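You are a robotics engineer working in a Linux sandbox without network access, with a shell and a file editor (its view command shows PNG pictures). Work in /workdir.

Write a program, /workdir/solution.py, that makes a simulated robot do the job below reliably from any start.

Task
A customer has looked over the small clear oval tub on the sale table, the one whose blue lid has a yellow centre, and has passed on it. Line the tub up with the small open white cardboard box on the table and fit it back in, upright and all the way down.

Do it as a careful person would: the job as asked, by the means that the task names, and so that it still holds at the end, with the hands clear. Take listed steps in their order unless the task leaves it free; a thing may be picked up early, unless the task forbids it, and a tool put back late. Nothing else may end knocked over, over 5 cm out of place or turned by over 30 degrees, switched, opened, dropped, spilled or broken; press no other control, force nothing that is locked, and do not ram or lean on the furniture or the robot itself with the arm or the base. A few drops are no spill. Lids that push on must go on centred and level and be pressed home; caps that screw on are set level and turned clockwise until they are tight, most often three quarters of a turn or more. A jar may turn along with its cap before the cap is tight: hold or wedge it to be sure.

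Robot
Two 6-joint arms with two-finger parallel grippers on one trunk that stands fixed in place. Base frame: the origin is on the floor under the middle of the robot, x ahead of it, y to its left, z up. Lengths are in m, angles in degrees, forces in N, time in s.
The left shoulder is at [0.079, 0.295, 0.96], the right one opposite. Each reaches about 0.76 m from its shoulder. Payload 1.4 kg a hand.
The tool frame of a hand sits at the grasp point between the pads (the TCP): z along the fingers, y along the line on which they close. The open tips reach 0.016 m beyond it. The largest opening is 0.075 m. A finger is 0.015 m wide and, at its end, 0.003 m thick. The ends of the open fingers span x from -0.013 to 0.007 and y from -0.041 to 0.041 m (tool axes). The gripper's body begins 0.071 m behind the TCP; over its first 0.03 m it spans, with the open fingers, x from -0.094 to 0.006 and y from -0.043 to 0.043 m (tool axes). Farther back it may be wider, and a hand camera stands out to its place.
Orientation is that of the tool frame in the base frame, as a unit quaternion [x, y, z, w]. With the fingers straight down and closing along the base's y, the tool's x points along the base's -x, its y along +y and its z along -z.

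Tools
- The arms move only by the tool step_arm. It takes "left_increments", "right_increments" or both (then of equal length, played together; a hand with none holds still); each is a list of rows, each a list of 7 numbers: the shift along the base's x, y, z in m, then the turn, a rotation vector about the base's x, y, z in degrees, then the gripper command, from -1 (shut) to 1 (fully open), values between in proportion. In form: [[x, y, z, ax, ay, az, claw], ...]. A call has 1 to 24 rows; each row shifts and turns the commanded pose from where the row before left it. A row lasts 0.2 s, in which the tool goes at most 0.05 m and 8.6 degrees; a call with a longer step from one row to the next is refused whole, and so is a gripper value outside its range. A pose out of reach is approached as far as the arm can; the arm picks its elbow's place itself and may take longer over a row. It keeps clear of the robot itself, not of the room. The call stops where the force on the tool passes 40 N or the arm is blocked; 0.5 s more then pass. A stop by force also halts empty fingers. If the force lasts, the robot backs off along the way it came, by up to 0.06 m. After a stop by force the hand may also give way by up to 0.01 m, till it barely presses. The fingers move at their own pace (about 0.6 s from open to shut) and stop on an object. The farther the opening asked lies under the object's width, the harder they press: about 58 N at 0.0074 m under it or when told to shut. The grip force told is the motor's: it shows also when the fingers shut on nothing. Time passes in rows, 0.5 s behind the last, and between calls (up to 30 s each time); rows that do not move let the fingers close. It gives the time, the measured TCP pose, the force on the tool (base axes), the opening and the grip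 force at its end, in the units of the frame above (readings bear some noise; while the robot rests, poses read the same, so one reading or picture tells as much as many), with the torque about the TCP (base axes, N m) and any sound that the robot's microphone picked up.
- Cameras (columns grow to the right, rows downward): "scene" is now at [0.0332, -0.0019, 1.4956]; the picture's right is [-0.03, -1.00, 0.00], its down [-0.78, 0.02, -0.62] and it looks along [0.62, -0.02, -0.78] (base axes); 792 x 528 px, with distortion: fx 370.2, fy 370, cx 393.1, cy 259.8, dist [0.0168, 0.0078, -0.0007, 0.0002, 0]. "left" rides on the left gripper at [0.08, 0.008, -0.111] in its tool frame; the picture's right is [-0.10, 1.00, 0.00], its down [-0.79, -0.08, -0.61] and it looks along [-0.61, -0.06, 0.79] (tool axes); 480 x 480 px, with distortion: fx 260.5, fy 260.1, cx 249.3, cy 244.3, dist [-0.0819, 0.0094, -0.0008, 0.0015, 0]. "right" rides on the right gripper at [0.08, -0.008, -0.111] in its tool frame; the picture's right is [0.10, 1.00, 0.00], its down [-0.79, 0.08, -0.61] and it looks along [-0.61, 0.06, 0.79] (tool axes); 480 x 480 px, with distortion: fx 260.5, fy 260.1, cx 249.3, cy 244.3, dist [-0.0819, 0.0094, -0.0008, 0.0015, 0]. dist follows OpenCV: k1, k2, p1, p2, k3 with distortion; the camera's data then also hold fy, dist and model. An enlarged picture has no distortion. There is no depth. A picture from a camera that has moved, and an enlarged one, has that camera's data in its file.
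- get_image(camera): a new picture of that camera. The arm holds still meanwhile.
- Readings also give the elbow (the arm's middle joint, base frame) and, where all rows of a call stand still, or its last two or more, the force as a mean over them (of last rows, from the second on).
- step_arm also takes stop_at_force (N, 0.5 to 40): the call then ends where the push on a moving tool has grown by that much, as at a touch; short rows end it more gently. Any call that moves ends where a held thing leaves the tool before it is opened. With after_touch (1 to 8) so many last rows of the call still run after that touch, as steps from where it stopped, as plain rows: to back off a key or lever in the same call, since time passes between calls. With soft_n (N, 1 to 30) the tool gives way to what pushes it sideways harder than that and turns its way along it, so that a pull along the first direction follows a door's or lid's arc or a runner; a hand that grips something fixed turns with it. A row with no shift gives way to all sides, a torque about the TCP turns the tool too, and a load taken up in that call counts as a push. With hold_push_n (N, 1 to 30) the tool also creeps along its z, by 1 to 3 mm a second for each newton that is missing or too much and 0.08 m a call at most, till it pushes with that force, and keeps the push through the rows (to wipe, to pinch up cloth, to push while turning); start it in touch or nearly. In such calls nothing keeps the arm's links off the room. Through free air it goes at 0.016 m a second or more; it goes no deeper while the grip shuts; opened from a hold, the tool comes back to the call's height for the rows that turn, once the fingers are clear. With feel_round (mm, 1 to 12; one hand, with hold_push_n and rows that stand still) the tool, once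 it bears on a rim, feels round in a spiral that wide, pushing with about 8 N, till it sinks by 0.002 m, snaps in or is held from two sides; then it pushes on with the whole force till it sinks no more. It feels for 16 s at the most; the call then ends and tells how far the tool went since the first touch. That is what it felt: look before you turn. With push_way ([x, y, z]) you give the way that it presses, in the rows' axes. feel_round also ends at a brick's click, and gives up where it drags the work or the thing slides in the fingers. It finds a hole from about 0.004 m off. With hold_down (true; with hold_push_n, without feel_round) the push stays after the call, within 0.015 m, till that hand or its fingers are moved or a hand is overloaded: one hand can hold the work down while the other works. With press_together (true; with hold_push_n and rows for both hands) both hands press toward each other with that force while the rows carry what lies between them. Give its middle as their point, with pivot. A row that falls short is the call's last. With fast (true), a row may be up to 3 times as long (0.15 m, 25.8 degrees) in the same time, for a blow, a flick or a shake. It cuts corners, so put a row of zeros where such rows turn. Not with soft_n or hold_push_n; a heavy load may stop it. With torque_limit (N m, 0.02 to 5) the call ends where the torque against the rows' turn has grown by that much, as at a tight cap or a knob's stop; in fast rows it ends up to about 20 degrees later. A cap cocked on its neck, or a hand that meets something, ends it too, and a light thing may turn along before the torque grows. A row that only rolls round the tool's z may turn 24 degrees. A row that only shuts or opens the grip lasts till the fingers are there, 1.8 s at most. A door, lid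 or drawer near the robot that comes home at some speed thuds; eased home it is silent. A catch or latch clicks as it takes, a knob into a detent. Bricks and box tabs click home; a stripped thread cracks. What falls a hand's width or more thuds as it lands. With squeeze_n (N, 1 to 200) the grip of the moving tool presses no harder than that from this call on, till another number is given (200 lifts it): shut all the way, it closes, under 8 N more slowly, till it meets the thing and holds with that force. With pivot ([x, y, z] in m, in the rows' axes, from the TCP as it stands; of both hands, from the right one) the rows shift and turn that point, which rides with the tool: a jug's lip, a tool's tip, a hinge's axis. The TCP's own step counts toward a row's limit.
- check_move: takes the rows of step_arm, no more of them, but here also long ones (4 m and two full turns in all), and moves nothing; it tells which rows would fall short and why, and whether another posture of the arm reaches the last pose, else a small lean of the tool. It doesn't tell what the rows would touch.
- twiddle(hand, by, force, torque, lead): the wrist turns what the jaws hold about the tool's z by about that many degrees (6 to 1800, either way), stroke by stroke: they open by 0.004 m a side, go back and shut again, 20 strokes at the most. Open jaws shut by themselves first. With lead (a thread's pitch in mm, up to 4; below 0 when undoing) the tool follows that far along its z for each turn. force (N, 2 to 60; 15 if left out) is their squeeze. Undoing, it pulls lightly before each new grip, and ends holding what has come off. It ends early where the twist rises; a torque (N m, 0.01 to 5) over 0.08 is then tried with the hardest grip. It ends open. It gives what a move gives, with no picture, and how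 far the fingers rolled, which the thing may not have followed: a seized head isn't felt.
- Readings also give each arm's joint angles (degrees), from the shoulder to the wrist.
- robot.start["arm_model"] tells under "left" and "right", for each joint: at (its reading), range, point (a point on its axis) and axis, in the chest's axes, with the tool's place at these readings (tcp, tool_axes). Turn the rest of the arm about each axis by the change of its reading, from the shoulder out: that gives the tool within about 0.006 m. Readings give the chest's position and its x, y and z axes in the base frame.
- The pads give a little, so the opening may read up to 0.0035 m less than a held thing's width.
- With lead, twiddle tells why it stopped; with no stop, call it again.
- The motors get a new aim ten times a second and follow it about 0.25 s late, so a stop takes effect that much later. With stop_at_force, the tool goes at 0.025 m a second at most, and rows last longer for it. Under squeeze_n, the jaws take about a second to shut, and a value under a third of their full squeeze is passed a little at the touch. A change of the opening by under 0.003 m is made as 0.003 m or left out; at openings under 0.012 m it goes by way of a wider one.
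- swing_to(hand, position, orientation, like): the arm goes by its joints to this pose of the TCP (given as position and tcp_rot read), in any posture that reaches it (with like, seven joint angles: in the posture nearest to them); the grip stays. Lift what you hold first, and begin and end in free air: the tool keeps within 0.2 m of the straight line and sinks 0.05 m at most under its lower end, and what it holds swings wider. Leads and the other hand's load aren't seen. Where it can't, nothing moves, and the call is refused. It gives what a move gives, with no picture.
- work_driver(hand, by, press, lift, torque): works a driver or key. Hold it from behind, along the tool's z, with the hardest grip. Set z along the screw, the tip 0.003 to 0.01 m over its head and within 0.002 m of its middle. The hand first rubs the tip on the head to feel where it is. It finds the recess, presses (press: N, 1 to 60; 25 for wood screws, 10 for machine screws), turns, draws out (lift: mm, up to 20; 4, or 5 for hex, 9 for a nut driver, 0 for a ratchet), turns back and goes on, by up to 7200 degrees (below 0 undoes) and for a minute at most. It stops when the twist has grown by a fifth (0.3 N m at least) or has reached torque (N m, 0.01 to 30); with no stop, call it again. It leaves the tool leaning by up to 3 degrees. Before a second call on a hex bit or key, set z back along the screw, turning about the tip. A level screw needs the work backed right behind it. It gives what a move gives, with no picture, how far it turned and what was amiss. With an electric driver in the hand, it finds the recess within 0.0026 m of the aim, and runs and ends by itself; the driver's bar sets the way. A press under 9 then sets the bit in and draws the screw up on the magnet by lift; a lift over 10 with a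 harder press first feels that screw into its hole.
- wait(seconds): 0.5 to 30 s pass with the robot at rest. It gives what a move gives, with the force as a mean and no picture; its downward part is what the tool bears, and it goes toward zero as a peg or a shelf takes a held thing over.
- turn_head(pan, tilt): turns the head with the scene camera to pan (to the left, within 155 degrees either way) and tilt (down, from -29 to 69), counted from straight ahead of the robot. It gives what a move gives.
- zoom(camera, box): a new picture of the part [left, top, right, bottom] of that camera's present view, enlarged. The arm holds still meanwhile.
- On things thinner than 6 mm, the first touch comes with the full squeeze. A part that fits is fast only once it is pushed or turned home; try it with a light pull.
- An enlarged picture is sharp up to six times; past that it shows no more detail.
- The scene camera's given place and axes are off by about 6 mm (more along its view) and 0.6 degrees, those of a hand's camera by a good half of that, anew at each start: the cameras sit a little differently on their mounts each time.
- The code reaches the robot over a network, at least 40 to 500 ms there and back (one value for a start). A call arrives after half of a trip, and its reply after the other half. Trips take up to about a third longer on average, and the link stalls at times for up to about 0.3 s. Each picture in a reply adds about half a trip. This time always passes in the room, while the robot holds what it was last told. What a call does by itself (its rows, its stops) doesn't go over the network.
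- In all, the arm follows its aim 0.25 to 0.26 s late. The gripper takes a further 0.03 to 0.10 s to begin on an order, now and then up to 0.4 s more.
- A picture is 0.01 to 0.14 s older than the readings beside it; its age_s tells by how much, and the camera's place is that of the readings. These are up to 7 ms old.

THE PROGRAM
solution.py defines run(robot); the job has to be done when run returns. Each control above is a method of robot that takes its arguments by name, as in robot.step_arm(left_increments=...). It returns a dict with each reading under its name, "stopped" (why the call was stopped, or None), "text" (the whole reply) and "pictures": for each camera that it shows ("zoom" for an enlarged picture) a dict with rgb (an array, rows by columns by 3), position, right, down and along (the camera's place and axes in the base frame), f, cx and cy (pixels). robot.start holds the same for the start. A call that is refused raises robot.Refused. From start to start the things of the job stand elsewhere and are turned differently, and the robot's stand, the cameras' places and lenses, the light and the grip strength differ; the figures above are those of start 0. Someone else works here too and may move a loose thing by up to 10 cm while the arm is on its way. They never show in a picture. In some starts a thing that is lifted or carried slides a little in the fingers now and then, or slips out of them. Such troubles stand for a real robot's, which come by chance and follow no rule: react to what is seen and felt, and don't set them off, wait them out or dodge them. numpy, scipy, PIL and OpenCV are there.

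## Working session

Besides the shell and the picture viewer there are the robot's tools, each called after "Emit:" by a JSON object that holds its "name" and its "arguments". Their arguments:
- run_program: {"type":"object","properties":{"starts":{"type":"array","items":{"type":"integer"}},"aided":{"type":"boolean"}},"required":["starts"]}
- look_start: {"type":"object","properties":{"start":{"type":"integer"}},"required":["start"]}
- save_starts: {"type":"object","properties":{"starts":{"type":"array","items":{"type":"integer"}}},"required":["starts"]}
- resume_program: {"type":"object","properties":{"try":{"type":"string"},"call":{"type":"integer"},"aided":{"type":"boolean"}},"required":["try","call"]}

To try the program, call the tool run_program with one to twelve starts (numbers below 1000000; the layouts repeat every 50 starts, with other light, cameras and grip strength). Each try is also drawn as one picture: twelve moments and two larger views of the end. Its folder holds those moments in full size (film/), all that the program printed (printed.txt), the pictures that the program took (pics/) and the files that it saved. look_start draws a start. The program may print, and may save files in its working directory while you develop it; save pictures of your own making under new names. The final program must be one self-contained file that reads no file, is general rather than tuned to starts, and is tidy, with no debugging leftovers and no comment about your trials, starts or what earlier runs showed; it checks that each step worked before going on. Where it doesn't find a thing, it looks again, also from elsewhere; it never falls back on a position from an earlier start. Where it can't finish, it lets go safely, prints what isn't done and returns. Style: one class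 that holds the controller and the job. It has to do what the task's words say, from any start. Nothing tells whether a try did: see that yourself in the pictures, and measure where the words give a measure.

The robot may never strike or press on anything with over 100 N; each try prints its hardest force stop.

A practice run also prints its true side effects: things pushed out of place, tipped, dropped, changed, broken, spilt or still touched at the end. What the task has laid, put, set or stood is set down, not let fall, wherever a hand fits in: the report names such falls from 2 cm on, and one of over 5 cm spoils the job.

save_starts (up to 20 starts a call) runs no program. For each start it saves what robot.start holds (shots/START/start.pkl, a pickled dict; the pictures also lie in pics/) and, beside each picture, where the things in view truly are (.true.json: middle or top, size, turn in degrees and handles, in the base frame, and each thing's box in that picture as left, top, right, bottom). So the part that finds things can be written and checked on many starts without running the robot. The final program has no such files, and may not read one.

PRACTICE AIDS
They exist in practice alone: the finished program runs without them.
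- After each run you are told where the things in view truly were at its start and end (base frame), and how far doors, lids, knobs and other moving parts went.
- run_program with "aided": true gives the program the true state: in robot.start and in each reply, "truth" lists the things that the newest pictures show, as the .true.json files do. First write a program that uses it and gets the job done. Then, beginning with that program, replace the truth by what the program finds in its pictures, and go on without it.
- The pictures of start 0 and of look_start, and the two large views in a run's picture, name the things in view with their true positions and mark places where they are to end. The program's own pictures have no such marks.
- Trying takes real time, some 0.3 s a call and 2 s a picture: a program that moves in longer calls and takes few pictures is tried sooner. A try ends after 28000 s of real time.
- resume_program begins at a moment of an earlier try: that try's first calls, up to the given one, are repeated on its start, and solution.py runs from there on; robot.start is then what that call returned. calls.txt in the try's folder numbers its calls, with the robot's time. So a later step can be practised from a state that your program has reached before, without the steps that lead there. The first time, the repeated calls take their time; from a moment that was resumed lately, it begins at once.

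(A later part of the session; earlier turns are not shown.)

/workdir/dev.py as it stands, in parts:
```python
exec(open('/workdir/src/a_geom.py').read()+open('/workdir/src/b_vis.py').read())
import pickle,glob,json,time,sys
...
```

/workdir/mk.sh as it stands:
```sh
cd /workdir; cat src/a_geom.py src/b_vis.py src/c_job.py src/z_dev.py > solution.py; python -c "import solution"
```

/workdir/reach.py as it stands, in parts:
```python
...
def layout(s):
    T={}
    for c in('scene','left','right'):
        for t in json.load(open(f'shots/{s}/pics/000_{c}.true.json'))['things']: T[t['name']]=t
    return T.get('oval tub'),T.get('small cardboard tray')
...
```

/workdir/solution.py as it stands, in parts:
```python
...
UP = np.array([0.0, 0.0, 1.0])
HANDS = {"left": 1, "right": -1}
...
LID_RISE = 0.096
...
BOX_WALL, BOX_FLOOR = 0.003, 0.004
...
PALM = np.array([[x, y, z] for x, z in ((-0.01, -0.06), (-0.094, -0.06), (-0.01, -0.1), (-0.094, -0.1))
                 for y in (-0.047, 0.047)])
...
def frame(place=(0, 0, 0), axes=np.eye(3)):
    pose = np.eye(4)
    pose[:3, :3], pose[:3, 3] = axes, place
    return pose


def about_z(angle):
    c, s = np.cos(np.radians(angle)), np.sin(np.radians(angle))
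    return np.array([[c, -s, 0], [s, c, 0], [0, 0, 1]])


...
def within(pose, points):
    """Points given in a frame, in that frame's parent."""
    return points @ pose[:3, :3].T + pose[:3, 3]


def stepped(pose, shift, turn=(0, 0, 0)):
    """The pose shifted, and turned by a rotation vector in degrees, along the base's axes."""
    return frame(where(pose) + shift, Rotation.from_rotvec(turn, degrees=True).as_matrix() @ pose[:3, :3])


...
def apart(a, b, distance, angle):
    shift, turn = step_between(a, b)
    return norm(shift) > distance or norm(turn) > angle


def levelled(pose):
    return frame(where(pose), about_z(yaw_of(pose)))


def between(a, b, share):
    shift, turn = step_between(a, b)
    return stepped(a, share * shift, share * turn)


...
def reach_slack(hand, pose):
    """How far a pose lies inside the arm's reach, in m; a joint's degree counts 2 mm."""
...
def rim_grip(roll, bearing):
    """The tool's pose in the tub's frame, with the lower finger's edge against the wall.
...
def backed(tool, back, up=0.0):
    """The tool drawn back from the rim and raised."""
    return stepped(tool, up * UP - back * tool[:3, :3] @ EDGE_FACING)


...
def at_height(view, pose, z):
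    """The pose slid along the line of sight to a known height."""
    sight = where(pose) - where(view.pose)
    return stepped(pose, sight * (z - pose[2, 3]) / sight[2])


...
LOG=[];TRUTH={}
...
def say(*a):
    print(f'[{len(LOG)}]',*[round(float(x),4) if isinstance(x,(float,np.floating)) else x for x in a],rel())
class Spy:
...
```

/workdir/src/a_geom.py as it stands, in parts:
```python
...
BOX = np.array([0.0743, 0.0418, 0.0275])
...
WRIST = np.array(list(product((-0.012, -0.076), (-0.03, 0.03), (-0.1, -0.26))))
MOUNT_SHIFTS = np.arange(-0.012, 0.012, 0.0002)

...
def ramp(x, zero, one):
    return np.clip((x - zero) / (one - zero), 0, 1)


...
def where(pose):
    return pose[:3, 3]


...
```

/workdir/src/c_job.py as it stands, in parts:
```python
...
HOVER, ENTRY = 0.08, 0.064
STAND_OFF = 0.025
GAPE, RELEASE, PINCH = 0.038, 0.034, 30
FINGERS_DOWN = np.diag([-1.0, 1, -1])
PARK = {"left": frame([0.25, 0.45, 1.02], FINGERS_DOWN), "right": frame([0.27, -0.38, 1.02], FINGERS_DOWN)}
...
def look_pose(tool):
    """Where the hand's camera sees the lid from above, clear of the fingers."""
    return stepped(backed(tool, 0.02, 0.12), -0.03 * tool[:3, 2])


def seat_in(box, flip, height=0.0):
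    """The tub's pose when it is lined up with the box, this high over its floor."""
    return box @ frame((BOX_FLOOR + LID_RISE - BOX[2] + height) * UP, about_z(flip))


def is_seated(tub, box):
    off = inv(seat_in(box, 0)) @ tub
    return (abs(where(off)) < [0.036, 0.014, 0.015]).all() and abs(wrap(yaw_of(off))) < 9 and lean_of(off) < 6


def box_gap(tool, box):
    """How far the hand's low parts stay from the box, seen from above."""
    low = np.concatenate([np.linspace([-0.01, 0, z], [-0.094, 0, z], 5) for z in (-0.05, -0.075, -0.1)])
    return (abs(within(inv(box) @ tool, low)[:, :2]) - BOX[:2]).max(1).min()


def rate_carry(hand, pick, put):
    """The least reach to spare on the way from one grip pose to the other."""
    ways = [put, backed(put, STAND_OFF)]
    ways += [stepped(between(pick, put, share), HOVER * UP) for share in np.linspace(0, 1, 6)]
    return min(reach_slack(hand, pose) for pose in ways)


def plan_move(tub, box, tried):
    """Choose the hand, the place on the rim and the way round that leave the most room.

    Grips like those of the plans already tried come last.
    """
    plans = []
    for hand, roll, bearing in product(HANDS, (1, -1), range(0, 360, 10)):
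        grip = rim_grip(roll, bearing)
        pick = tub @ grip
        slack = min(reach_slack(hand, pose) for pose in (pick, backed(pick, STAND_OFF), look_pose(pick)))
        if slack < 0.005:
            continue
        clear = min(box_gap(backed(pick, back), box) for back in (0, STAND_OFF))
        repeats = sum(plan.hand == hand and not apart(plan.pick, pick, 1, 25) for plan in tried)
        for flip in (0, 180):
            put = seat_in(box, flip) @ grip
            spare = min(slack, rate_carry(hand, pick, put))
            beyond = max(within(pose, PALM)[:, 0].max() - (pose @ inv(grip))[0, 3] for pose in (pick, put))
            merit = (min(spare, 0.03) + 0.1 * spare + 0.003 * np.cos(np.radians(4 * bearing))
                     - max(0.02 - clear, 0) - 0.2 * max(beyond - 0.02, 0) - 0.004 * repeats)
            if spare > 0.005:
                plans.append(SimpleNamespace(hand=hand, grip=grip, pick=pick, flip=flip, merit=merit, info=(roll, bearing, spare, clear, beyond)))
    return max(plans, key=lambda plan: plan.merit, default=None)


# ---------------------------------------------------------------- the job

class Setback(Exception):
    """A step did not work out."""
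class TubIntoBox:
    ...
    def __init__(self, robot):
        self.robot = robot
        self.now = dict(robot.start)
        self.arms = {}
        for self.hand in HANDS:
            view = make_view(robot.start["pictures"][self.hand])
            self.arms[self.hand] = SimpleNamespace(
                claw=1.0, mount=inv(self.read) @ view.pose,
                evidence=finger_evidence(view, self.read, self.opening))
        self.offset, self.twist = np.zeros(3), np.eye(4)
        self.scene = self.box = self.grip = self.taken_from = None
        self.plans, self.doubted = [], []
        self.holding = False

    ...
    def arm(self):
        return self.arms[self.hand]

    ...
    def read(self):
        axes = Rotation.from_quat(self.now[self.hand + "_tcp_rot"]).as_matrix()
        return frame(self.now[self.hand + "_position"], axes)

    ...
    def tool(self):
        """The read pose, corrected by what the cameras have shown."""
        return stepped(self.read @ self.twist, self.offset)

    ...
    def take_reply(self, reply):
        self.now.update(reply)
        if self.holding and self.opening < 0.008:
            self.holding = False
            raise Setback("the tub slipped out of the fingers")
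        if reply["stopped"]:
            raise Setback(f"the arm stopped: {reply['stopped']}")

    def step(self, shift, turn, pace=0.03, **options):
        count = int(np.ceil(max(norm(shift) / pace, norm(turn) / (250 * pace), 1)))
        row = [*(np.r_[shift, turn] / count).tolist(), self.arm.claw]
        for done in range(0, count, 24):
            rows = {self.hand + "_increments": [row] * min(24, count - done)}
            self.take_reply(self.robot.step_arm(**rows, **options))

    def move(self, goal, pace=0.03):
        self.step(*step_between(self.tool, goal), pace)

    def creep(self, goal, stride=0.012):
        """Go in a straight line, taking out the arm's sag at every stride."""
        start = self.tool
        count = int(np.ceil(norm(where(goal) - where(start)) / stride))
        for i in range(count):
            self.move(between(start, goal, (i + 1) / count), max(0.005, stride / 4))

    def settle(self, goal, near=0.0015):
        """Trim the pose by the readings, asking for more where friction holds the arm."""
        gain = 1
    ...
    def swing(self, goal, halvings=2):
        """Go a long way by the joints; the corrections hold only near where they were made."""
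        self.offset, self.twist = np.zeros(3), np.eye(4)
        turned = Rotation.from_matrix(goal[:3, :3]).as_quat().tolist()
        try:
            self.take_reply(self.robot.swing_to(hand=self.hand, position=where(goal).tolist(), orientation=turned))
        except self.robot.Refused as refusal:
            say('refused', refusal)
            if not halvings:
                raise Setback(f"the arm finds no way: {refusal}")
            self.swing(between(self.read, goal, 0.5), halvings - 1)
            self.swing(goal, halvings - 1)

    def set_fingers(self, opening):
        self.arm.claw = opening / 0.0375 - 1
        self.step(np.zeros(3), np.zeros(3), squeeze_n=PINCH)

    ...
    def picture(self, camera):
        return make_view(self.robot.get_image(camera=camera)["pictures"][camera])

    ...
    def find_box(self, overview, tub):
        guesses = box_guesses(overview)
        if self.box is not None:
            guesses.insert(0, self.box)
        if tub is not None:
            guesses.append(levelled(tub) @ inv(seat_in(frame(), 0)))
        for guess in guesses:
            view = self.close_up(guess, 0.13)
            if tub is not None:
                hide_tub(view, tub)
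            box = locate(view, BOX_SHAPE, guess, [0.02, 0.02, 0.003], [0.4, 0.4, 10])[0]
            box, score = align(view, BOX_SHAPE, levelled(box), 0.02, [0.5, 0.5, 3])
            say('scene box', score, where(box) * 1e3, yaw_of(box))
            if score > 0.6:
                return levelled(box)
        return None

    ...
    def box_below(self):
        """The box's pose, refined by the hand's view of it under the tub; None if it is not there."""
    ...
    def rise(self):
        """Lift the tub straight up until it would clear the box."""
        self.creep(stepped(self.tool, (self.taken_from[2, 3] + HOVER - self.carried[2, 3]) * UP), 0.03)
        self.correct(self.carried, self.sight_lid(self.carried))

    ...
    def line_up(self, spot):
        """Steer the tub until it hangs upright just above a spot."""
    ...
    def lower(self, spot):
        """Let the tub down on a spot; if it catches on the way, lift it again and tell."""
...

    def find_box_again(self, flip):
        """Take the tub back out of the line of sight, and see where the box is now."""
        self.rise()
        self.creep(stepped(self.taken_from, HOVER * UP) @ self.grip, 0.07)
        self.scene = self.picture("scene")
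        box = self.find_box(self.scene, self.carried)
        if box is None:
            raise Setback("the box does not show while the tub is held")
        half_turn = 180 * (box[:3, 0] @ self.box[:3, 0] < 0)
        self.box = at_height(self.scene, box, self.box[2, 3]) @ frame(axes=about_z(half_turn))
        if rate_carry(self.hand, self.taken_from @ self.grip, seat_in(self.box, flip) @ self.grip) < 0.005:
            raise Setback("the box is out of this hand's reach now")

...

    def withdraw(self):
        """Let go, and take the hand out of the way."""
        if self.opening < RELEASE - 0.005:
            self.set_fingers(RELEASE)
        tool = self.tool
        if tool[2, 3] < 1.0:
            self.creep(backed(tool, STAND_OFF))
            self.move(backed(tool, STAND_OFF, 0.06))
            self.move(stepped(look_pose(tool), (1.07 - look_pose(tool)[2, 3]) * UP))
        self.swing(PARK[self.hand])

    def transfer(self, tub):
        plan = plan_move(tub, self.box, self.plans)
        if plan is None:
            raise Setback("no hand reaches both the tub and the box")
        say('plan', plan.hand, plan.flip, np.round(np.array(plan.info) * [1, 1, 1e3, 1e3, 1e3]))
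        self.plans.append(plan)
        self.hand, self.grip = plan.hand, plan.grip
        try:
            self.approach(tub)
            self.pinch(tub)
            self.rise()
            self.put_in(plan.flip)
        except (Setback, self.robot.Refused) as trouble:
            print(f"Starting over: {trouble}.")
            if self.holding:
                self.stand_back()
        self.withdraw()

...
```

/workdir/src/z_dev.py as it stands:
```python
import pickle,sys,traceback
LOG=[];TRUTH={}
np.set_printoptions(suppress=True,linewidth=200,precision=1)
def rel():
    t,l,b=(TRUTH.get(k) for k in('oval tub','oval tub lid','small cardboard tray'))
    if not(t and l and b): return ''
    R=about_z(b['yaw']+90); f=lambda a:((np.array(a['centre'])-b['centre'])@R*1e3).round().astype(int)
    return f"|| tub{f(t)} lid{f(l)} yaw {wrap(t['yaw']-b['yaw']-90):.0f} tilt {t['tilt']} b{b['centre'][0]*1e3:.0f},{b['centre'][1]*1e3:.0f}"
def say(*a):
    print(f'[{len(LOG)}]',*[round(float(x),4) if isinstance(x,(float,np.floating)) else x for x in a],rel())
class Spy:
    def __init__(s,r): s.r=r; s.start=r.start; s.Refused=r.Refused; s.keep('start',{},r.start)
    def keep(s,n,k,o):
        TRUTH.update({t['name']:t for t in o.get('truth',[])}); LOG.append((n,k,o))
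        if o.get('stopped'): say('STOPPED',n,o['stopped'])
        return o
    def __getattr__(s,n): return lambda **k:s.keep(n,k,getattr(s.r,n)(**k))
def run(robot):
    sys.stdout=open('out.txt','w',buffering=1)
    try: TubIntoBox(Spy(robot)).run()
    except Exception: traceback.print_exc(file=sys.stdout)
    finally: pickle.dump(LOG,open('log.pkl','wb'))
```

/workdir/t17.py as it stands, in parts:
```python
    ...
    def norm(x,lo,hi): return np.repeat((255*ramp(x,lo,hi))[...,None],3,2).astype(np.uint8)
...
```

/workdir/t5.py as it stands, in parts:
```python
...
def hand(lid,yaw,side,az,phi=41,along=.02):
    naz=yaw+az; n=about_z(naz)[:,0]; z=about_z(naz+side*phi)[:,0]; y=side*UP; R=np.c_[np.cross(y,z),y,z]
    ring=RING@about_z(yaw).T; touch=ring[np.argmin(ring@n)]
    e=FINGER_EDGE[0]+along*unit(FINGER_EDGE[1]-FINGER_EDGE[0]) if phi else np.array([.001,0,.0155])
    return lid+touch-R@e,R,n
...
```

View /workdir/v/a.png

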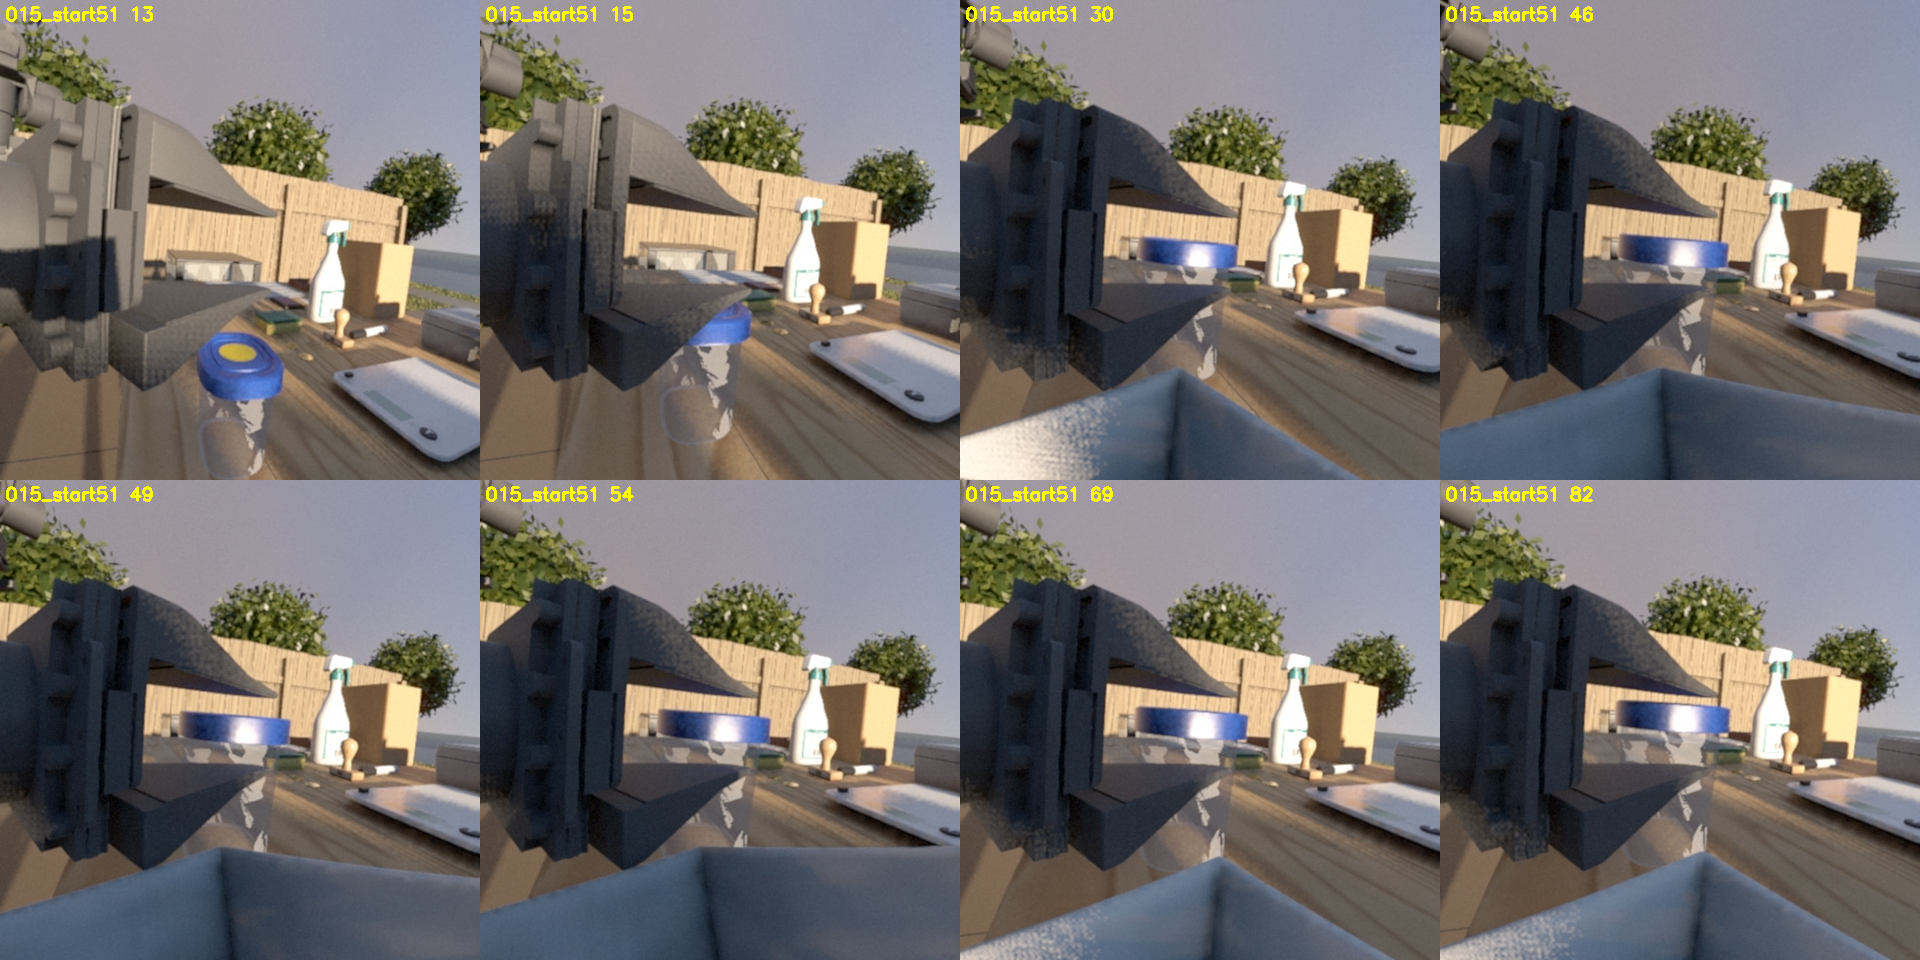

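```bash
cd /workdir && cat > t31.py <<'EOF'
import solution as S, pickle, glob, numpy as np
from solution import *
np.set_printoptions(precision=3)
tub=frame([.608,.202,.896],about_z(83)); box=frame([.559,.005,.8275],about_z(112))
for back in (.025,0):
    M=inv(backed(tub@rim_grip(-1,350),back))@box
    print(back,within(M,np.array([[a*.075,b*.0425,.0275] for a in(1,-1) for b in (1,-1)])).round(3).tolist())
# lag between commanded and read pose over all runs
for d in sorted(glob.glob('runs/01[45]_start*')):
    L=pickle.load(open(d+'/log.pkl','rb')); cmd={h:np.array(L[0][2][h+'_position']) for h in HANDS}; lag=[]
    for i,(n,k,o) in enumerate(L):
        for h in HANDS:
            if n=='swing_to' and k['hand']==h: cmd[h]=np.array(k['position']); 
            if n=='step_arm' and h+'_increments' in k:
                cmd[h]=cmd[h]+np.sum(k[h+'_increments'],0)[:3]; lag.append((cmd[h]-o[h+'_position'])*1e3)
    lag=np.array(lag[2:]); print(d[5:],lag.min(0).round(),lag.max(0).round(),norm(lag,axis=1).max().round())
EOF
python t31.py
```

```text
0.025 [[0.0, 0.041, -0.116], [0.015, 0.041, -0.032], [0.148, 0.041, -0.142], [0.163, 0.041, -0.058]]
0 [[0.016, 0.041, -0.135], [0.031, 0.041, -0.051], [0.164, 0.041, -0.161], [0.179, 0.041, -0.077]]
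014_start15 [-3. -5. -8.] [ 2.  3. 14.] 14.0
014_start16 [-8. -4. -6.] [ 3.  4. 33.] 34.0
014_start17 [-2. -3. -8.] [ 4.  2. 14.] 14.0
014_start20 [-2. -4. -9.] [ 3.  3. 17.] 18.0
014_start22 [ -3.  -3. -12.] [ 3.  3. 21.] 21.0
014_start23 [-3. -3. -8.] [ 3.  3. 18.] 18.0
014_start24 [-3. -3. -6.] [ 3.  2. 12.] 12.0
014_start25 [ -3.  -3. -10.] [ 4.  2. 25.] 25.0
014_start26 [-3. -3. -9.] [ 3.  4. 16.] 16.0
014_start27 [-2. -3. -9.] [ 3.  3. 19.] 19.0
014_start28 [-2. -3. -8.] [ 2.  2. 17.] 18.0
014_start29 [ -3.  -3. -11.] [ 3.  3. 21.] 21.0
015_start17 [-4. -3. -7.] [ 4.  3. 14.] 14.0
015_start27 [-2. -4. -9.] [ 3.  3. 15.] 16.0
015_start29 [ -2.  -2. -11.] [ 3.  3. 20.] 20.0
015_start50 [-2. -2. -7.] [ 3.  4. 14.] 15.0
015_start51 [ -9. -24. -86.] [ 2.  3. 18.] 89.0
015_start52 [-2. -3. -8.] [ 3.  3. 14.] 14.0
015_start53 [-3. -5. -8.] [ 3.  2. 15.] 16.0
015_start54 [-2. -3. -8.] [ 3.  1. 19.] 19.0
015_start55 [-3. -3. -9.] [ 4.  2. 18.] 19.0
015_start56 [-2. -3. -9.] [ 3.  3. 18.] 18.0
015_start57 [-3. -4. -8.] [ 3.  2. 15.] 15.0
015_start58 [-3. -3. -9.] [ 2.  2. 16.] 16.0
```

```bash
cd /workdir && sed -n 1,200p reach.py | grep -n -A12 "def layout"; python - <<'EOF'
s=open('/workdir/src/c_job.py').read()
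a=s.index('def box_gap'); b=s.index('def rate_carry')
s=s[:a]+'''def box_gap(tool, box, outline):
    """How far an outline of the hand, given by its tool x and z, stays from the box in plan."""
    corners = np.insert(outline, 1, 0, axis=1)
    points = np.linspace(corners, np.roll(corners, 1, 0), 12).reshape(-1, 3)
    return (abs(within(inv(box) @ tool, points)[:, :2]) - BOX[:2]).max(1).min()


'''+s[b:]
s=s.replace('''        clear = min(box_gap(backed(pick, back), box) for back in (0, STAND_OFF))
''','''        low, near = (min(box_gap(backed(pick, back), box, outline) for back in (-0.01, STAND_OFF))
                     for outline in (BODY_PLAN, ARM_PLAN))
        if slack < 0.005 or low < 0.01:
            continue
''').replace('''        if slack < 0.005:
            continue
''','').replace('''- max(0.02 - clear, 0) - 0.2 * max(beyond - 0.02, 0) - 0.004 * repeats)''','''- max(0.03 - low, 0) - 0.015 * ramp(near, 0.02, 0) - 0.2 * max(beyond - 0.02, 0) - 0.01 * repeats)''').replace("info=(roll, bearing, spare, clear, beyond)","info=(roll, bearing, spare, low, near, beyond)").replace("[1, 1, 1e3, 1e3, 1e3]","[1, 1, 1e3, 1e3, 1e3, 1e3]")
open('/workdir/src/c_job.py','w').write(s)
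s=open('/workdir/src/a_geom.py').read()
s=s.replace('''MOUNT_SHIFTS =''','''# Tool x and z of what reaches below the box's rim at the pinch, and of what only just clears it.
BODY_PLAN = np.array([[0.006, -0.04], [0.006, -0.11], [-0.094, -0.11], [-0.094, -0.04]])
ARM_PLAN = np.array([[0.105, -0.085], [0.105, -0.14], [-0.005, -0.14], [-0.005, -0.27], [-0.085, -0.27],
                     [-0.085, -0.11]])
MOUNT_SHIFTS =''')
open('/workdir/src/a_geom.py','w').write(s)
EOF
sh mk.sh; cat > t32.py <<'EOF'
from solution import *
import json
P=[]
for s in range(30):
    T={t['name']:t for f in ('scene','left','right') for t in json.load(open(f'shots/{s}/pics/000_{f}.true.json'))} if 1 else 0
    if 'oval tub' not in T or 'small cardboard tray' not in T: print(s,'missing'); continue
    t,b=T['oval tub'],T['small cardboard tray']
    tub=frame([*t['centre'][:2],.896],about_z(t['yaw'])); box=frame(b['centre'],about_z(b['yaw']+90))
    p=plan_move(tub,box,[]); put=seat_in(box,p.flip)@p.grip
    print(s,np.round(t['centre'][:2],2),np.round(b['centre'][:2],2),round(norm(where(tub)[:2]-where(box)[:2]),3),p.hand,np.round(np.array(p.info)*[1,1,1e3,1e3,1e3,1e3]),round(1e3*box_gap(put,box,BODY_PLAN)))
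EOF
python t32.py
```

```text
25:def layout(s):
26-    T={}
27-    for c in('scene','left','right'):
28-        for t in json.load(open(f'shots/{s}/pics/000_{c}.true.json'))['things']: T[t['name']]=t
29-    return T.get('oval tub'),T.get('small cardboard tray')
30-if __name__=='__main__':
31-    d=pickle.load(open('shots/0/start.pkl','rb'))
32-    for side,p,az,t in(('left',[.5,.1,.88],-70,55),('right',[.5,-.1,.88],70,65)):
33-        a=Arm(d,side);print(np.degrees(a.ik(np.array(p),tool(az,t))[0]).round(1),aik(side,np.array(p),tool(az,t)))
34-    def best(c,ax,tilt,offs,slides,side):
35-        b=-1
36-        for f in(0,180):
37-            for o in offs:Traceback (most recent call last):
  File "/workdir/t32.py", line 5, in <module>
    T={t['name']:t for f in ('scene','left','right') for t in json.load(open(f'shots/{s}/pics/000_{f}.true.json'))} if 1 else 0
       ~^^^^^^^^
TypeError: string indices must be integers, not 'str'
```

```bash
cd /workdir && sed -i "s/true.json'))}/true.json'))['things']}/" t32.py && python t32.py
```

```text
0 [0.7 0.2] [ 0.6 -0. ] 0.19 left [  1. 350.  34. 107. 156.  -9.] -5
1 [0.6 0.2] [0.6 0. ] 0.203 right [  1. 260.  14.  37.  44. -15.] -7
2 [0.7 0.2] [0.6 0.1] 0.185 left [  1. 170.  18.  31.  39.  -7.] -5
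3 [0.5 0.2] [ 0.5 -0. ] 0.21 right [  1. 350.  26.  62.  93.  30.] -5
4 [0.7 0.1] [ 0.6 -0.1] 0.19 left [ -1.  30.  49. 174. 194.   2.] -1
5 [0.6 0.2] [ 0.6 -0.2] 0.435 left [ -1. 110.  31. 300. 265. -16.] 2
6 [0.6 0.2] [0.6 0. ] 0.158 left [ -1. 200.  17. 147. 133. -13.] -6
7 [0.5 0.3] [ 0.5 -0. ] 0.29 right [  1. 120.  22.  92.  38. -16.] 0
8 [0.6 0.1] [ 0.6 -0.2] 0.288 left [  1. 330.  33. 269. 339. -10.] -1
9 [0.7 0.1] [ 0.5 -0.1] 0.207 left [  1. 340.  35. 105. 172. -10.] -6
10 [0.5 0.2] [ 0.6 -0.1] 0.276 right [  1. 310.  22.  61.  67. -41.] 3
11 [0.6 0.1] [ 0.6 -0.1] 0.256 left [  1. 100.  31.  53.  68. -17.] 0
12 [0.6 0.1] [ 0.6 -0.2] 0.263 right [  1. 340.  31. 106. 155. -74.] -6
13 [0.6 0.2] [ 0.6 -0.1] 0.24 right [ 1. 10. 28. 91. 75. 23.] 1
14 [0.7 0.1] [ 0.6 -0.1] 0.271 left [ -1. 110.  39. 159. 140. -11.] 2
15 [0.5 0.1] [ 0.6 -0.2] 0.298 left [  1. 190.  22. 209. 274.   6.] 1
16 [0.6 0.2] [ 0.5 -0.2] 0.417 left [  1.  20.  32. 303. 356.  23.] 7
17 [0.5 0.1] [ 0.6 -0. ] 0.187 right [  1.  60.  27.  80. 118.   5.] 15
18 missing
19 [0.6 0.1] [ 0.6 -0.2] 0.386 left [  1.  80.  30. 349. 406.  13.] -7
20 [0.5 0.2] [ 0.6 -0.1] 0.357 right [  1. 200.  33. 120.  69.  -4.] 7
21 [0.5 0.1] [ 0.7 -0.2] 0.295 right [  1. 240.  19.  89. 107.  19.] 15
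22 [0.7 0. ] [ 0.6 -0.1] 0.183 left [  1. 190.  49. 102. 172. -28.] 1
23 [0.6 0.2] [0.6 0. ] 0.209 right [ -1. 190.  37. 104.  99. -77.] -5
24 [0.5 0. ] [ 0.6 -0.2] 0.217 right [  1.  30.  30. 149. 201. -67.] 13
25 [0.6 0.3] [ 0.6 -0.2] 0.433 right [ -1. 180.  34. 257. 154. -21.] -3
26 [ 0.7 -0.1] [ 0.5 -0.1] 0.174 left [  1. 250.  44.  34.  66. -34.] 2
27 [ 0.6 -0.1] [ 0.5 -0.2] 0.157 left [  1. 260.  43.  96. 146.   9.] -7
28 [0.6 0.2] [ 0.6 -0.1] 0.26 right [  1. 350.  21.  67.  71.  29.] -5
29 [0.5 0.2] [0.6 0. ] 0.224 right [ 1. 70. 49. 62. 19. 31.] 2
```

```bash
cd /workdir && python - <<'EOF'
s=open('src/c_job.py').read()
def rep(a,b):
    global s
    assert s.count(a)==1,(s.count(a),a); s=s.replace(a,b)
rep("repeats = sum(plan.hand == hand and not apart(plan.pick, pick, 1, 25) for plan in tried)","repeats = sum(not apart(plan.pick, pick, 1, 45) for plan in tried)")
rep("claw=1.0, mount=","claw=1.0, aim=where(self.read), mount=")
rep('''        if reply["stopped"]:
            raise Setback(f"the arm stopped: {reply['stopped']}")

    def step(self, shift, turn, pace=0.03, **options):
        count = int(np.ceil(max(norm(shift) / pace, norm(turn) / (250 * pace), 1)))
        row = [*(np.r_[shift, turn] / count).tolist(), self.arm.claw]
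        for done in range(0, count, 24):
            rows = {self.hand + "_increments": [row] * min(24, count - done)}
            self.take_reply(self.robot.step_arm(**rows, **options))
''','''        if reply["stopped"]:
            self.arm.aim = where(self.read)
            raise Setback(f"the arm stopped: {reply['stopped']}")

    def play(self, shift, turn, pace, **options):
        count = int(np.ceil(max(norm(shift) / pace, norm(turn) / (250 * pace), 1)))
        row = [*(np.r_[shift, turn] / count).tolist(), self.arm.claw]
        for done in range(0, count, 24):
            rows = {self.hand + "_increments": [row] * min(24, count - done)}
            self.take_reply(self.robot.step_arm(**rows, **options))

    def step(self, shift, turn, pace):
        """Shift and turn the hand. The soft arm shows a touch by trailing far behind its aim."""
        self.arm.aim = self.arm.aim + shift
        self.play(shift, turn, pace)
        lag = self.arm.aim - where(self.read)
        if lag[2] < -0.022 or norm(lag[:2]) > 0.022:
            say('lag', lag * 1e3)
            self.play(0.02 * UP - lag, np.zeros(3), 0.01)
            self.arm.aim = where(self.read)
            raise Setback("the hand bears on something")
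''')
rep('''            self.take_reply(self.robot.swing_to(hand=self.hand, position=where(goal).tolist(), orientation=turned))
''','''            self.take_reply(self.robot.swing_to(hand=self.hand, position=where(goal).tolist(), orientation=turned))
            self.arm.aim = where(goal)
''')
rep("self.step(np.zeros(3), np.zeros(3), squeeze_n=PINCH)","self.play(np.zeros(3), np.zeros(3), 1, squeeze_n=PINCH)")
rep('''        tool = self.tool
        if tool[2, 3] < 1.0:
            self.creep(backed(tool, STAND_OFF))
            self.move(backed(tool, STAND_OFF, 0.06))
            self.move(stepped(look_pose(tool), (1.07 - look_pose(tool)[2, 3]) * UP))
        self.swing(PARK[self.hand])
''','''        tool = self.tool
        if tool[2, 3] < 1.0:
            high = stepped(look_pose(tool), (1.07 - look_pose(tool)[2, 3]) * UP)
            for pose, stride in ((backed(tool, STAND_OFF), 0.012), (backed(tool, STAND_OFF, 0.06), 0.07), (high, 0.2)):
                try:
                    self.creep(pose, stride)
                except Setback as trouble:
                    print(f"While withdrawing, {trouble}.")
        self.swing(PARK[self.hand])
''')
rep("max(0.005, stride / 4))","np.clip(stride / 4, 0.005, 0.03))")
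open('src/c_job.py','w').write(s)
EOF
sh mk.sh; cat > t33.py <<'EOF'
from solution import *
from multiprocessing import Pool
def f(i):
    r=np.random.default_rng(i)
    while 1:
        t=[r.uniform(.48,.73),r.uniform(-.08,.29)]; b=[r.uniform(.49,.67),r.uniform(-.25,.07)]
        if norm(np.subtract(t,b))>.15 and t[1]>b[1]+.03: break
    tub=frame([*t,.896],about_z(r.uniform(0,360))); box=frame([*b,.8275],about_z(r.uniform(0,360)))
    p=plan_move(tub,box,[])
    return [*t,*b]+([np.nan]*5 if p is None else [*p.info[2:],p.merit])
with Pool(2) as p: A=np.array(p.map(f,range(300)))
np.set_printoptions(precision=3)
print('none',np.isnan(A[:,4]).sum()); print(A[np.isnan(A[:,4])][:,:4].round(2).tolist())
B=A[~np.isnan(A[:,4])]; print(np.percentile(B[:,4:],[0,2,5,10,50,95,100],axis=0)); print(B[np.argsort(B[:,-1])[:10]])
EOF
time python t33.py
```

```text
none 2
[[0.54, 0.11, 0.5, -0.07], [0.49, 0.24, 0.5, -0.25]]
[[ 0.005  0.013 -0.022 -0.094 -0.021]
 [ 0.008  0.033  0.019 -0.082  0.008]
 [ 0.013  0.038  0.028 -0.075  0.015]
 [ 0.016  0.051  0.041 -0.067  0.018]
 [ 0.032  0.137  0.121 -0.019  0.033]
 [ 0.048  0.293  0.335  0.025  0.037]
 [ 0.056  0.416  0.465  0.048  0.038]]
[[ 0.699 -0.022  0.599 -0.135  0.008  0.013  0.     0.019 -0.021]
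 [ 0.521  0.237  0.519 -0.142  0.012  0.093 -0.022  0.029 -0.004]
 [ 0.481  0.14   0.533 -0.182  0.006  0.112  0.015 -0.016  0.004]
 [ 0.504  0.134  0.51  -0.109  0.01   0.027  0.042  0.026  0.005]
 [ 0.717  0.284  0.659 -0.237  0.008  0.406  0.444 -0.03   0.006]
 [ 0.622  0.16   0.499 -0.022  0.007  0.066  0.075  0.044  0.006]
 [ 0.531  0.162  0.504 -0.177  0.005  0.137  0.113 -0.045  0.008]
 [ 0.493  0.236  0.508 -0.193  0.005  0.271  0.179 -0.015  0.008]
 [ 0.71   0.268  0.663 -0.209  0.01   0.251  0.309 -0.044  0.008]
 [ 0.525  0.196  0.496 -0.234  0.011  0.16   0.082 -0.048  0.009]]
real	0m19.511s
user	0m36.959s
sys	0m0.084s
```

```bash
cd /workdir && cat > t34.py <<'EOF'
from solution import *
from reach import layout
from multiprocessing import Pool
def f(i):
    r=np.random.default_rng(i); t,b=layout(i%30)
    if not(t and b): return [np.nan]*6
    while 1:
        c=[np.array(t['centre'][:2]),np.array(b['centre'][:2])]; a=r.uniform(0,7); k=i//30%2
        c[k]=c[k]+r.uniform(.04,.1)*np.array([np.cos(a),np.sin(a)])
        if norm(c[0]-c[1])>.13 and .47<c[k][0]<.74: break
    tub=frame([*c[0],.896],about_z(t['yaw']+r.uniform(-20,20))); box=frame([*c[1],.8275],about_z(b['yaw']+90))
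    p=plan_move(tub,box,[])
    return [k,*c[0],*c[1],-1 if p is None else p.merit]
with Pool(2) as p: A=np.array(p.map(f,range(360)))
A=A[~np.isnan(A[:,0])]
print(len(A),'none',(A[:,-1]==-1).sum(),'poor',(A[:,-1]<0).sum()); print(A[A[:,-1]==-1][:,:5].round(2).tolist())
EOF
python t34.py; python - <<'EOF'
import json
for s in (0,7,16,25):
    T={t['name']:t for f in ('scene','left','right') for t in json.load(open(f'/workdir/shots/{s}/pics/000_{f}.true.json'))['things']}
    print(s,[(k,v.get('centre',v.get('top')),v.get('size')) for k,v in T.items() if 'table' in k], sorted((round(v['centre'][0]-max(v['size'][:2])/2,2),round(v['centre'][1],2),k) for k,v in T.items() if 'centre' in v and v['centre'][2]>.8 and abs(v['centre'][1])<.5)[:6])
EOF
```

```text
348 none 5 poor 7
[[0.0, 0.48, 0.18, 0.53, -0.02], [1.0, 0.61, 0.2, 0.52, 0.09], [1.0, 0.61, 0.2, 0.5, -0.01], [1.0, 0.51, 0.27, 0.5, 0.07], [1.0, 0.68, 0.23, 0.58, 0.12]]
0 [] [(0.53, -0.01, 'small cardboard tray'), (0.61, 0.17, 'oval tub lid'), (0.62, 0.17, 'oval tub')]
7 [] [(0.45, -0.02, 'small cardboard tray'), (0.46, 0.27, 'oval tub'), (0.46, 0.27, 'oval tub lid')]
16 [] [(0.45, -0.21, 'small cardboard tray'), (0.57, 0.2, 'oval tub'), (0.57, 0.2, 'oval tub lid')]
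25 [] [(0.5, 0.26, 'oval tub'), (0.5, 0.26, 'oval tub lid'), (0.54, -0.17, 'small cardboard tray')]
```

```bash
cd /workdir && python - <<'EOF'
s=open('src/c_job.py').read()
def rep(a,b):
    global s
    assert s.count(a)==1,(s.count(a),a); s=s.replace(a,b)
a=s.index('def plan_move'); b=s.index('# ---------------------------------------------------------------- the job')
s=s[:a]+'''def plan_move(tub, box, goals, tried):
    """Choose the hand, the place on the rim and the goal that leave the most room.

    Grips like those of the plans already tried come last.
    """
    plans = []
    for hand, roll, bearing in product(HANDS, (1, -1), range(0, 360, 10)):
        grip = rim_grip(roll, bearing)
        pick = tub @ grip
        slack = min(reach_slack(hand, pose) for pose in (pick, backed(pick, STAND_OFF), look_pose(pick)))
        if slack < 0.005:
            continue
        repeats = sum(not apart(plan.pick, pick, 1, 45) for plan in tried)
        for goal in goals:
            put = goal @ grip
            on_table = [pick] if is_seated(goal, box) else [pick, put]
            low, near = (min(box_gap(backed(pose, back), box, outline)
                             for pose in on_table for back in (-0.01, STAND_OFF))
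                         for outline in (BODY_PLAN, ARM_PLAN))
            spare = min(slack, rate_carry(hand, pick, put))
            beyond = max(within(pose @ grip, PALM)[:, 0].max() - pose[0, 3] for pose in (tub, goal))
            merit = (min(spare, 0.03) + 0.1 * spare + 0.003 * np.cos(np.radians(4 * bearing))
                     - max(0.03 - low, 0) - 0.015 * ramp(near, 0.02, 0)
                     - 0.2 * max(beyond - 0.02, 0) - 0.01 * repeats)
            if spare > 0.005 and low > 0.01:
                plans.append(SimpleNamespace(hand=hand, grip=grip, pick=pick, goal=goal, merit=merit, info=(roll, bearing, spare, low, near, beyond)))
    return max(plans, key=lambda plan: plan.merit, default=None)


def plan_job(tub, box, tried):
    """A move into the box, or else one to a spot nearby from which there is such a move."""
    seats = [seat_in(box), seat_in(box) @ HALF_TURN]
    direct = plan_move(tub, box, seats, tried)
    if direct is not None:
        return direct
    for dx, dy, turn in product((0, 0.05, -0.05), (0, 0.06, -0.06), (45, -45, 0)):
        spot = stepped(levelled(tub), [dx, dy, 0], turn * UP)
        if 0.5 < spot[0, 3] < 0.67 and norm((where(spot) - where(box))[:2]) > 0.16:
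            plan = plan_move(spot, box, seats, []) and plan_move(tub, box, [spot], tried)
            if plan is not None:
                return plan
    return None


'''+s[b:]
rep('''def seat_in(box, flip, height=0.0):
    """The tub's pose when it is lined up with the box, this high over its floor."""
    return box @ frame((BOX_FLOOR + LID_RISE - BOX[2] + height) * UP, about_z(flip))
''','''def seat_in(box):
    """The tub's pose when it stands lined up on the box's floor."""
    return box @ frame((BOX_FLOOR + LID_RISE - BOX[2]) * UP)


def turned_like(pose, other):
    """Of the two ways round that look the same, the one nearer to the other pose's."""
    return pose if pose[:3, 0] @ other[:3, 0] > 0 else pose @ HALF_TURN
''')
rep("inv(seat_in(box, 0)) @ tub","inv(seat_in(box)) @ tub")
rep("inv(seat_in(frame(), 0))","inv(seat_in(frame()))")
rep("FINGERS_DOWN = ","HALF_TURN = frame(axes=about_z(180))\nFINGERS_DOWN = ")
a=s.index('    def find_box_again'); b=s.index('    def withdraw')
s=s[:a]+'''    def find_box_again(self):
        """Take the tub back out of the line of sight, and see where the box is now."""
        self.rise()
        self.creep(stepped(self.taken_from, HOVER * UP) @ self.grip, 0.07)
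        self.scene = self.picture("scene")
        box = self.find_box(self.scene, self.carried)
        if box is None:
            raise Setback("the box does not show while the tub is held")
        self.box = turned_like(at_height(self.scene, box, self.box[2, 3]), self.box)
        if rate_carry(self.hand, self.taken_from @ self.grip, seat_in(self.box) @ self.grip) < 0.005:
            raise Setback("the box is out of this hand's reach now")

    def put_in(self):
        for _ in range(3):
            self.carry_over(seat_in(self.box))
            box = self.box_below()
            if box is not None:
                self.line_up(seat_in(box))
                if self.lower(seat_in(box)):
                    return
            self.doubted.append(self.box)
            self.find_box_again()
        raise Setback("the tub catches on the box")

    def stand_on(self, spot):
        self.carry_over(spot)
        if not self.lower(spot):
            raise Setback("something is in the tub's way")

    def stand_back(self):
        """Stand the tub where it was taken from: by sight, or else by the readings alone."""
        try:
            self.rise()
            self.stand_on(self.taken_from)
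        except Setback as trouble:
            print(f"While standing the tub back, {trouble}.")
        if self.holding:
            self.creep(stepped(self.taken_from, HOVER * UP) @ self.grip, 0.04)
            self.creep(self.taken_from @ self.grip)
            self.holding = False

'''+s[b:]
rep("plan = plan_move(tub, self.box, self.plans)","plan = plan_job(tub, self.box, self.plans)")
rep("plan.hand, plan.flip, np.round","plan.hand, is_seated(plan.goal, self.box), np.round")
rep('''            self.put_in(plan.flip)
''','''            if is_seated(plan.goal, self.box):
                self.box = turned_like(self.box, plan.goal)
                self.put_in()
            else:
                self.stand_on(plan.goal)
''')
open('src/c_job.py','w').write(s)
EOF
cat > src/y_test.py <<'EOF'
import os
class Test(TubIntoBox):
    mode=None; used=False
    def survey(s):
        tub=super().survey()
        if not s.used and s.mode[0] in('box','tub'):
            s.used=True; say('FAKE',s.mode)
            if s.mode[0]=='box': s.box=stepped(s.box,[*s.mode[1:3],0],s.mode[3]*UP)
            else: tub=stepped(tub,[*s.mode[1:3],0],s.mode[3]*UP)
        return tub
    def carry_over(s,spot):
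        if not s.used and s.mode[0] in('drop','loose'):
            s.used=True; say('FAKE',s.mode)
            s.creep(between(s.carried,stepped(spot,HOVER*UP),s.mode[1])@s.grip,.07)
            if s.mode[0]=='drop':
                s.robot.step_arm(**{s.hand+'_increments':[[0]*6+[s.mode[2]/.0375-1]]*4})
            else: s.robot.step_arm(**{s.hand+'_increments':[[0]*6+[-1]]*5},squeeze_n=s.mode[2])
            s.take_reply(s.robot.step_arm(**{s.hand+'_increments':[[0]*6+[-1]]*4},squeeze_n=PINCH))
        super().carry_over(spot)
    def overviews(s):
        for i,v in enumerate(super().overviews()):
            if s.mode[0]=='blind' and i<s.mode[1] and not s.used: continue
            if s.mode[0]=='blind': s.used=True
            yield v
def run(robot):
    sys.stdout=open('out.txt','w',buffering=1); print(os.getcwd())
    n=int(os.getcwd().split('start')[-1].split('/')[0]) if 'start' in os.getcwd() else None
    Test.mode=MODES.get(n,('none',))
    try: Test(Spy(robot)).run()
    except Exception: traceback.print_exc(file=sys.stdout)
    finally: pickle.dump(LOG,open('log.pkl','wb'))
EOF
sh mk.sh; cat src/y_test.py >> solution.py; echo "MODES={59:('box',.05,.03,15)}" >> solution.py
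sed -i 's/p=plan_move(tub,box,\[\])/p=plan_job(tub,box,[])/' t33.py t34.py; python t34.py; python t33.py | head -2
```

```text
348 none 1 poor 5
[[1.0, 0.68, 0.23, 0.58, 0.12]]
none 0
[]
```

Emit:
{"name": "run_program", "arguments": {"starts": [59], "aided": true}}

```text
start 59: the program ran to its end; ended at 94 s after 89 calls; force stops 0; side effects: none; picture: runs/016_start59/film.png
truly, at the start (base frame, m): oval tub middle [0.682, 0.056, 0.85], turned -80.0 degrees; small cardboard tray middle [0.544, -0.098, 0.827], turned -174.0 degrees; oval tub lid middle [0.682, 0.056, 0.896], turned -80.0 degrees
truly, at the end (base frame, m): oval tub middle [0.544, -0.095, 0.854], turned -84.0 degrees; white box top [0.544, -0.098, 0.804], turned -174.0 degrees; oval tub lid middle [0.544, -0.095, 0.9], turned -84.0 degrees; small cardboard tray middle [0.544, -0.098, 0.827], turned -174.0 degrees
truly, parts that move: kitchen scale tare button slides from 0 (shut) to 2 (open) mm: -0 at the start, -0 to -0 on the way, -0 at the end; pepper-labeled shaker flap turns from 0 (shut) to 120 (open) degrees: -0 at the start, -0 to -0 on the way, -0 at the end; salt-labeled shaker flap turns from 0 (shut) to 120 (open) degrees: -0 at the start, -0 to -0 on the way, -0 at the end; scale power switch slides from 0 (shut) to 8 (open) mm: 0 at the start, 0 to 0 on the way, 0 at the end; dial turns from 0 (shut) to 355 (open) degrees: 0 at the start, 0 to 0 on the way, 0 at the end
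```

```bash
cd /workdir && grep -vE "track|gap|\] lid" runs/016_start59/out.txt | cut -c1-150
```

```text
/workdir/runs/016_start59
Done: the tub stands lined up in the box.
```

```bash
cd /workdir && cat > lg.sh <<'EOF'
for d in "$@"; do echo "== $d"; grep -vE "^\[[0-9]+\] (track|gap|lid|look [01]\.[6-9]|look 1|scene box 0\.[0-4])|^/work" runs/$d/out.txt | sed -E 's/ +/ /g; s/ lid\[[^]]*\]//' | cut -c1-130; done
EOF
sh lg.sh 016_start59; sh mk.sh; cat src/y_test.py >> solution.py; cat >> solution.py <<'EOF'
MODES={60:('box',-.02,.012,8),61:('tub',.03,-.02,10),62:('tub',-.05,.08,-25),63:('drop',.1,.03),64:('drop',.6,.022),65:('drop',.95,.03),66:('loose',.5,2),67:('loose',.5,5),68:('blind',5),69:('blind',6)}
EOF
```

```text
== 016_start59
[6] scene tub 0.9996 [684.4 60.7 899.8] 100.1492 0.4296 || tub[-139 153 23] yaw 4 tilt 0 b544,-98
[7] scene box 0.8608 [550.2 -93.1 830.3] 96.3774 || tub[-139 153 23] yaw 4 tilt 0 b544,-98
[7] FAKE ('box', 0.05, 0.03, 15) || tub[-139 153 23] yaw 4 tilt 0 b544,-98
[7] plan left True [ 1. 170. 32. 56. 125. -32.] || tub[-139 153 23] yaw 4 tilt 0 b544,-98
[13] look 0.5881 [-1.1 -3.2 0.1] [-0.4 -0.4 0.4] || tub[-139 153 23] yaw 4 tilt 0 b544,-98
[31] shut 0.0155 || tub[-136 153 23] yaw 3 tilt 0 b544,-98
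[45] below 0.098 [ 2. -15. -26.9] [ 4. 4. -2.2] || tub[-24 57 92] yaw 15 tilt 0 b544,-98
[52] scene box 0.865 [550. -93.2 830.4] 96.3886 || tub[-132 151 104] yaw 3 tilt 1 b544,-98
[61] below 0.612 [-3.6 -2.1 2.8] [ 1.5 0.8 -3.2] || tub[ 1 1 93] yaw 0 tilt 0 b544,-98
[89] scene tub 1.0 [548.4 -89.6 903.1] 96.6842 0.3876 || tub[-3 0 27] yaw 0 tilt 0 b544,-98
[90] scene box 0.8036 [549.9 -93.1 830.9] 96.3274 || tub[-3 0 27] yaw 0 tilt 0 b544,-98
[90] end || tub[-3 0 27] yaw 0 tilt 0 b544,-98
Done: the tub stands lined up in the box.
```

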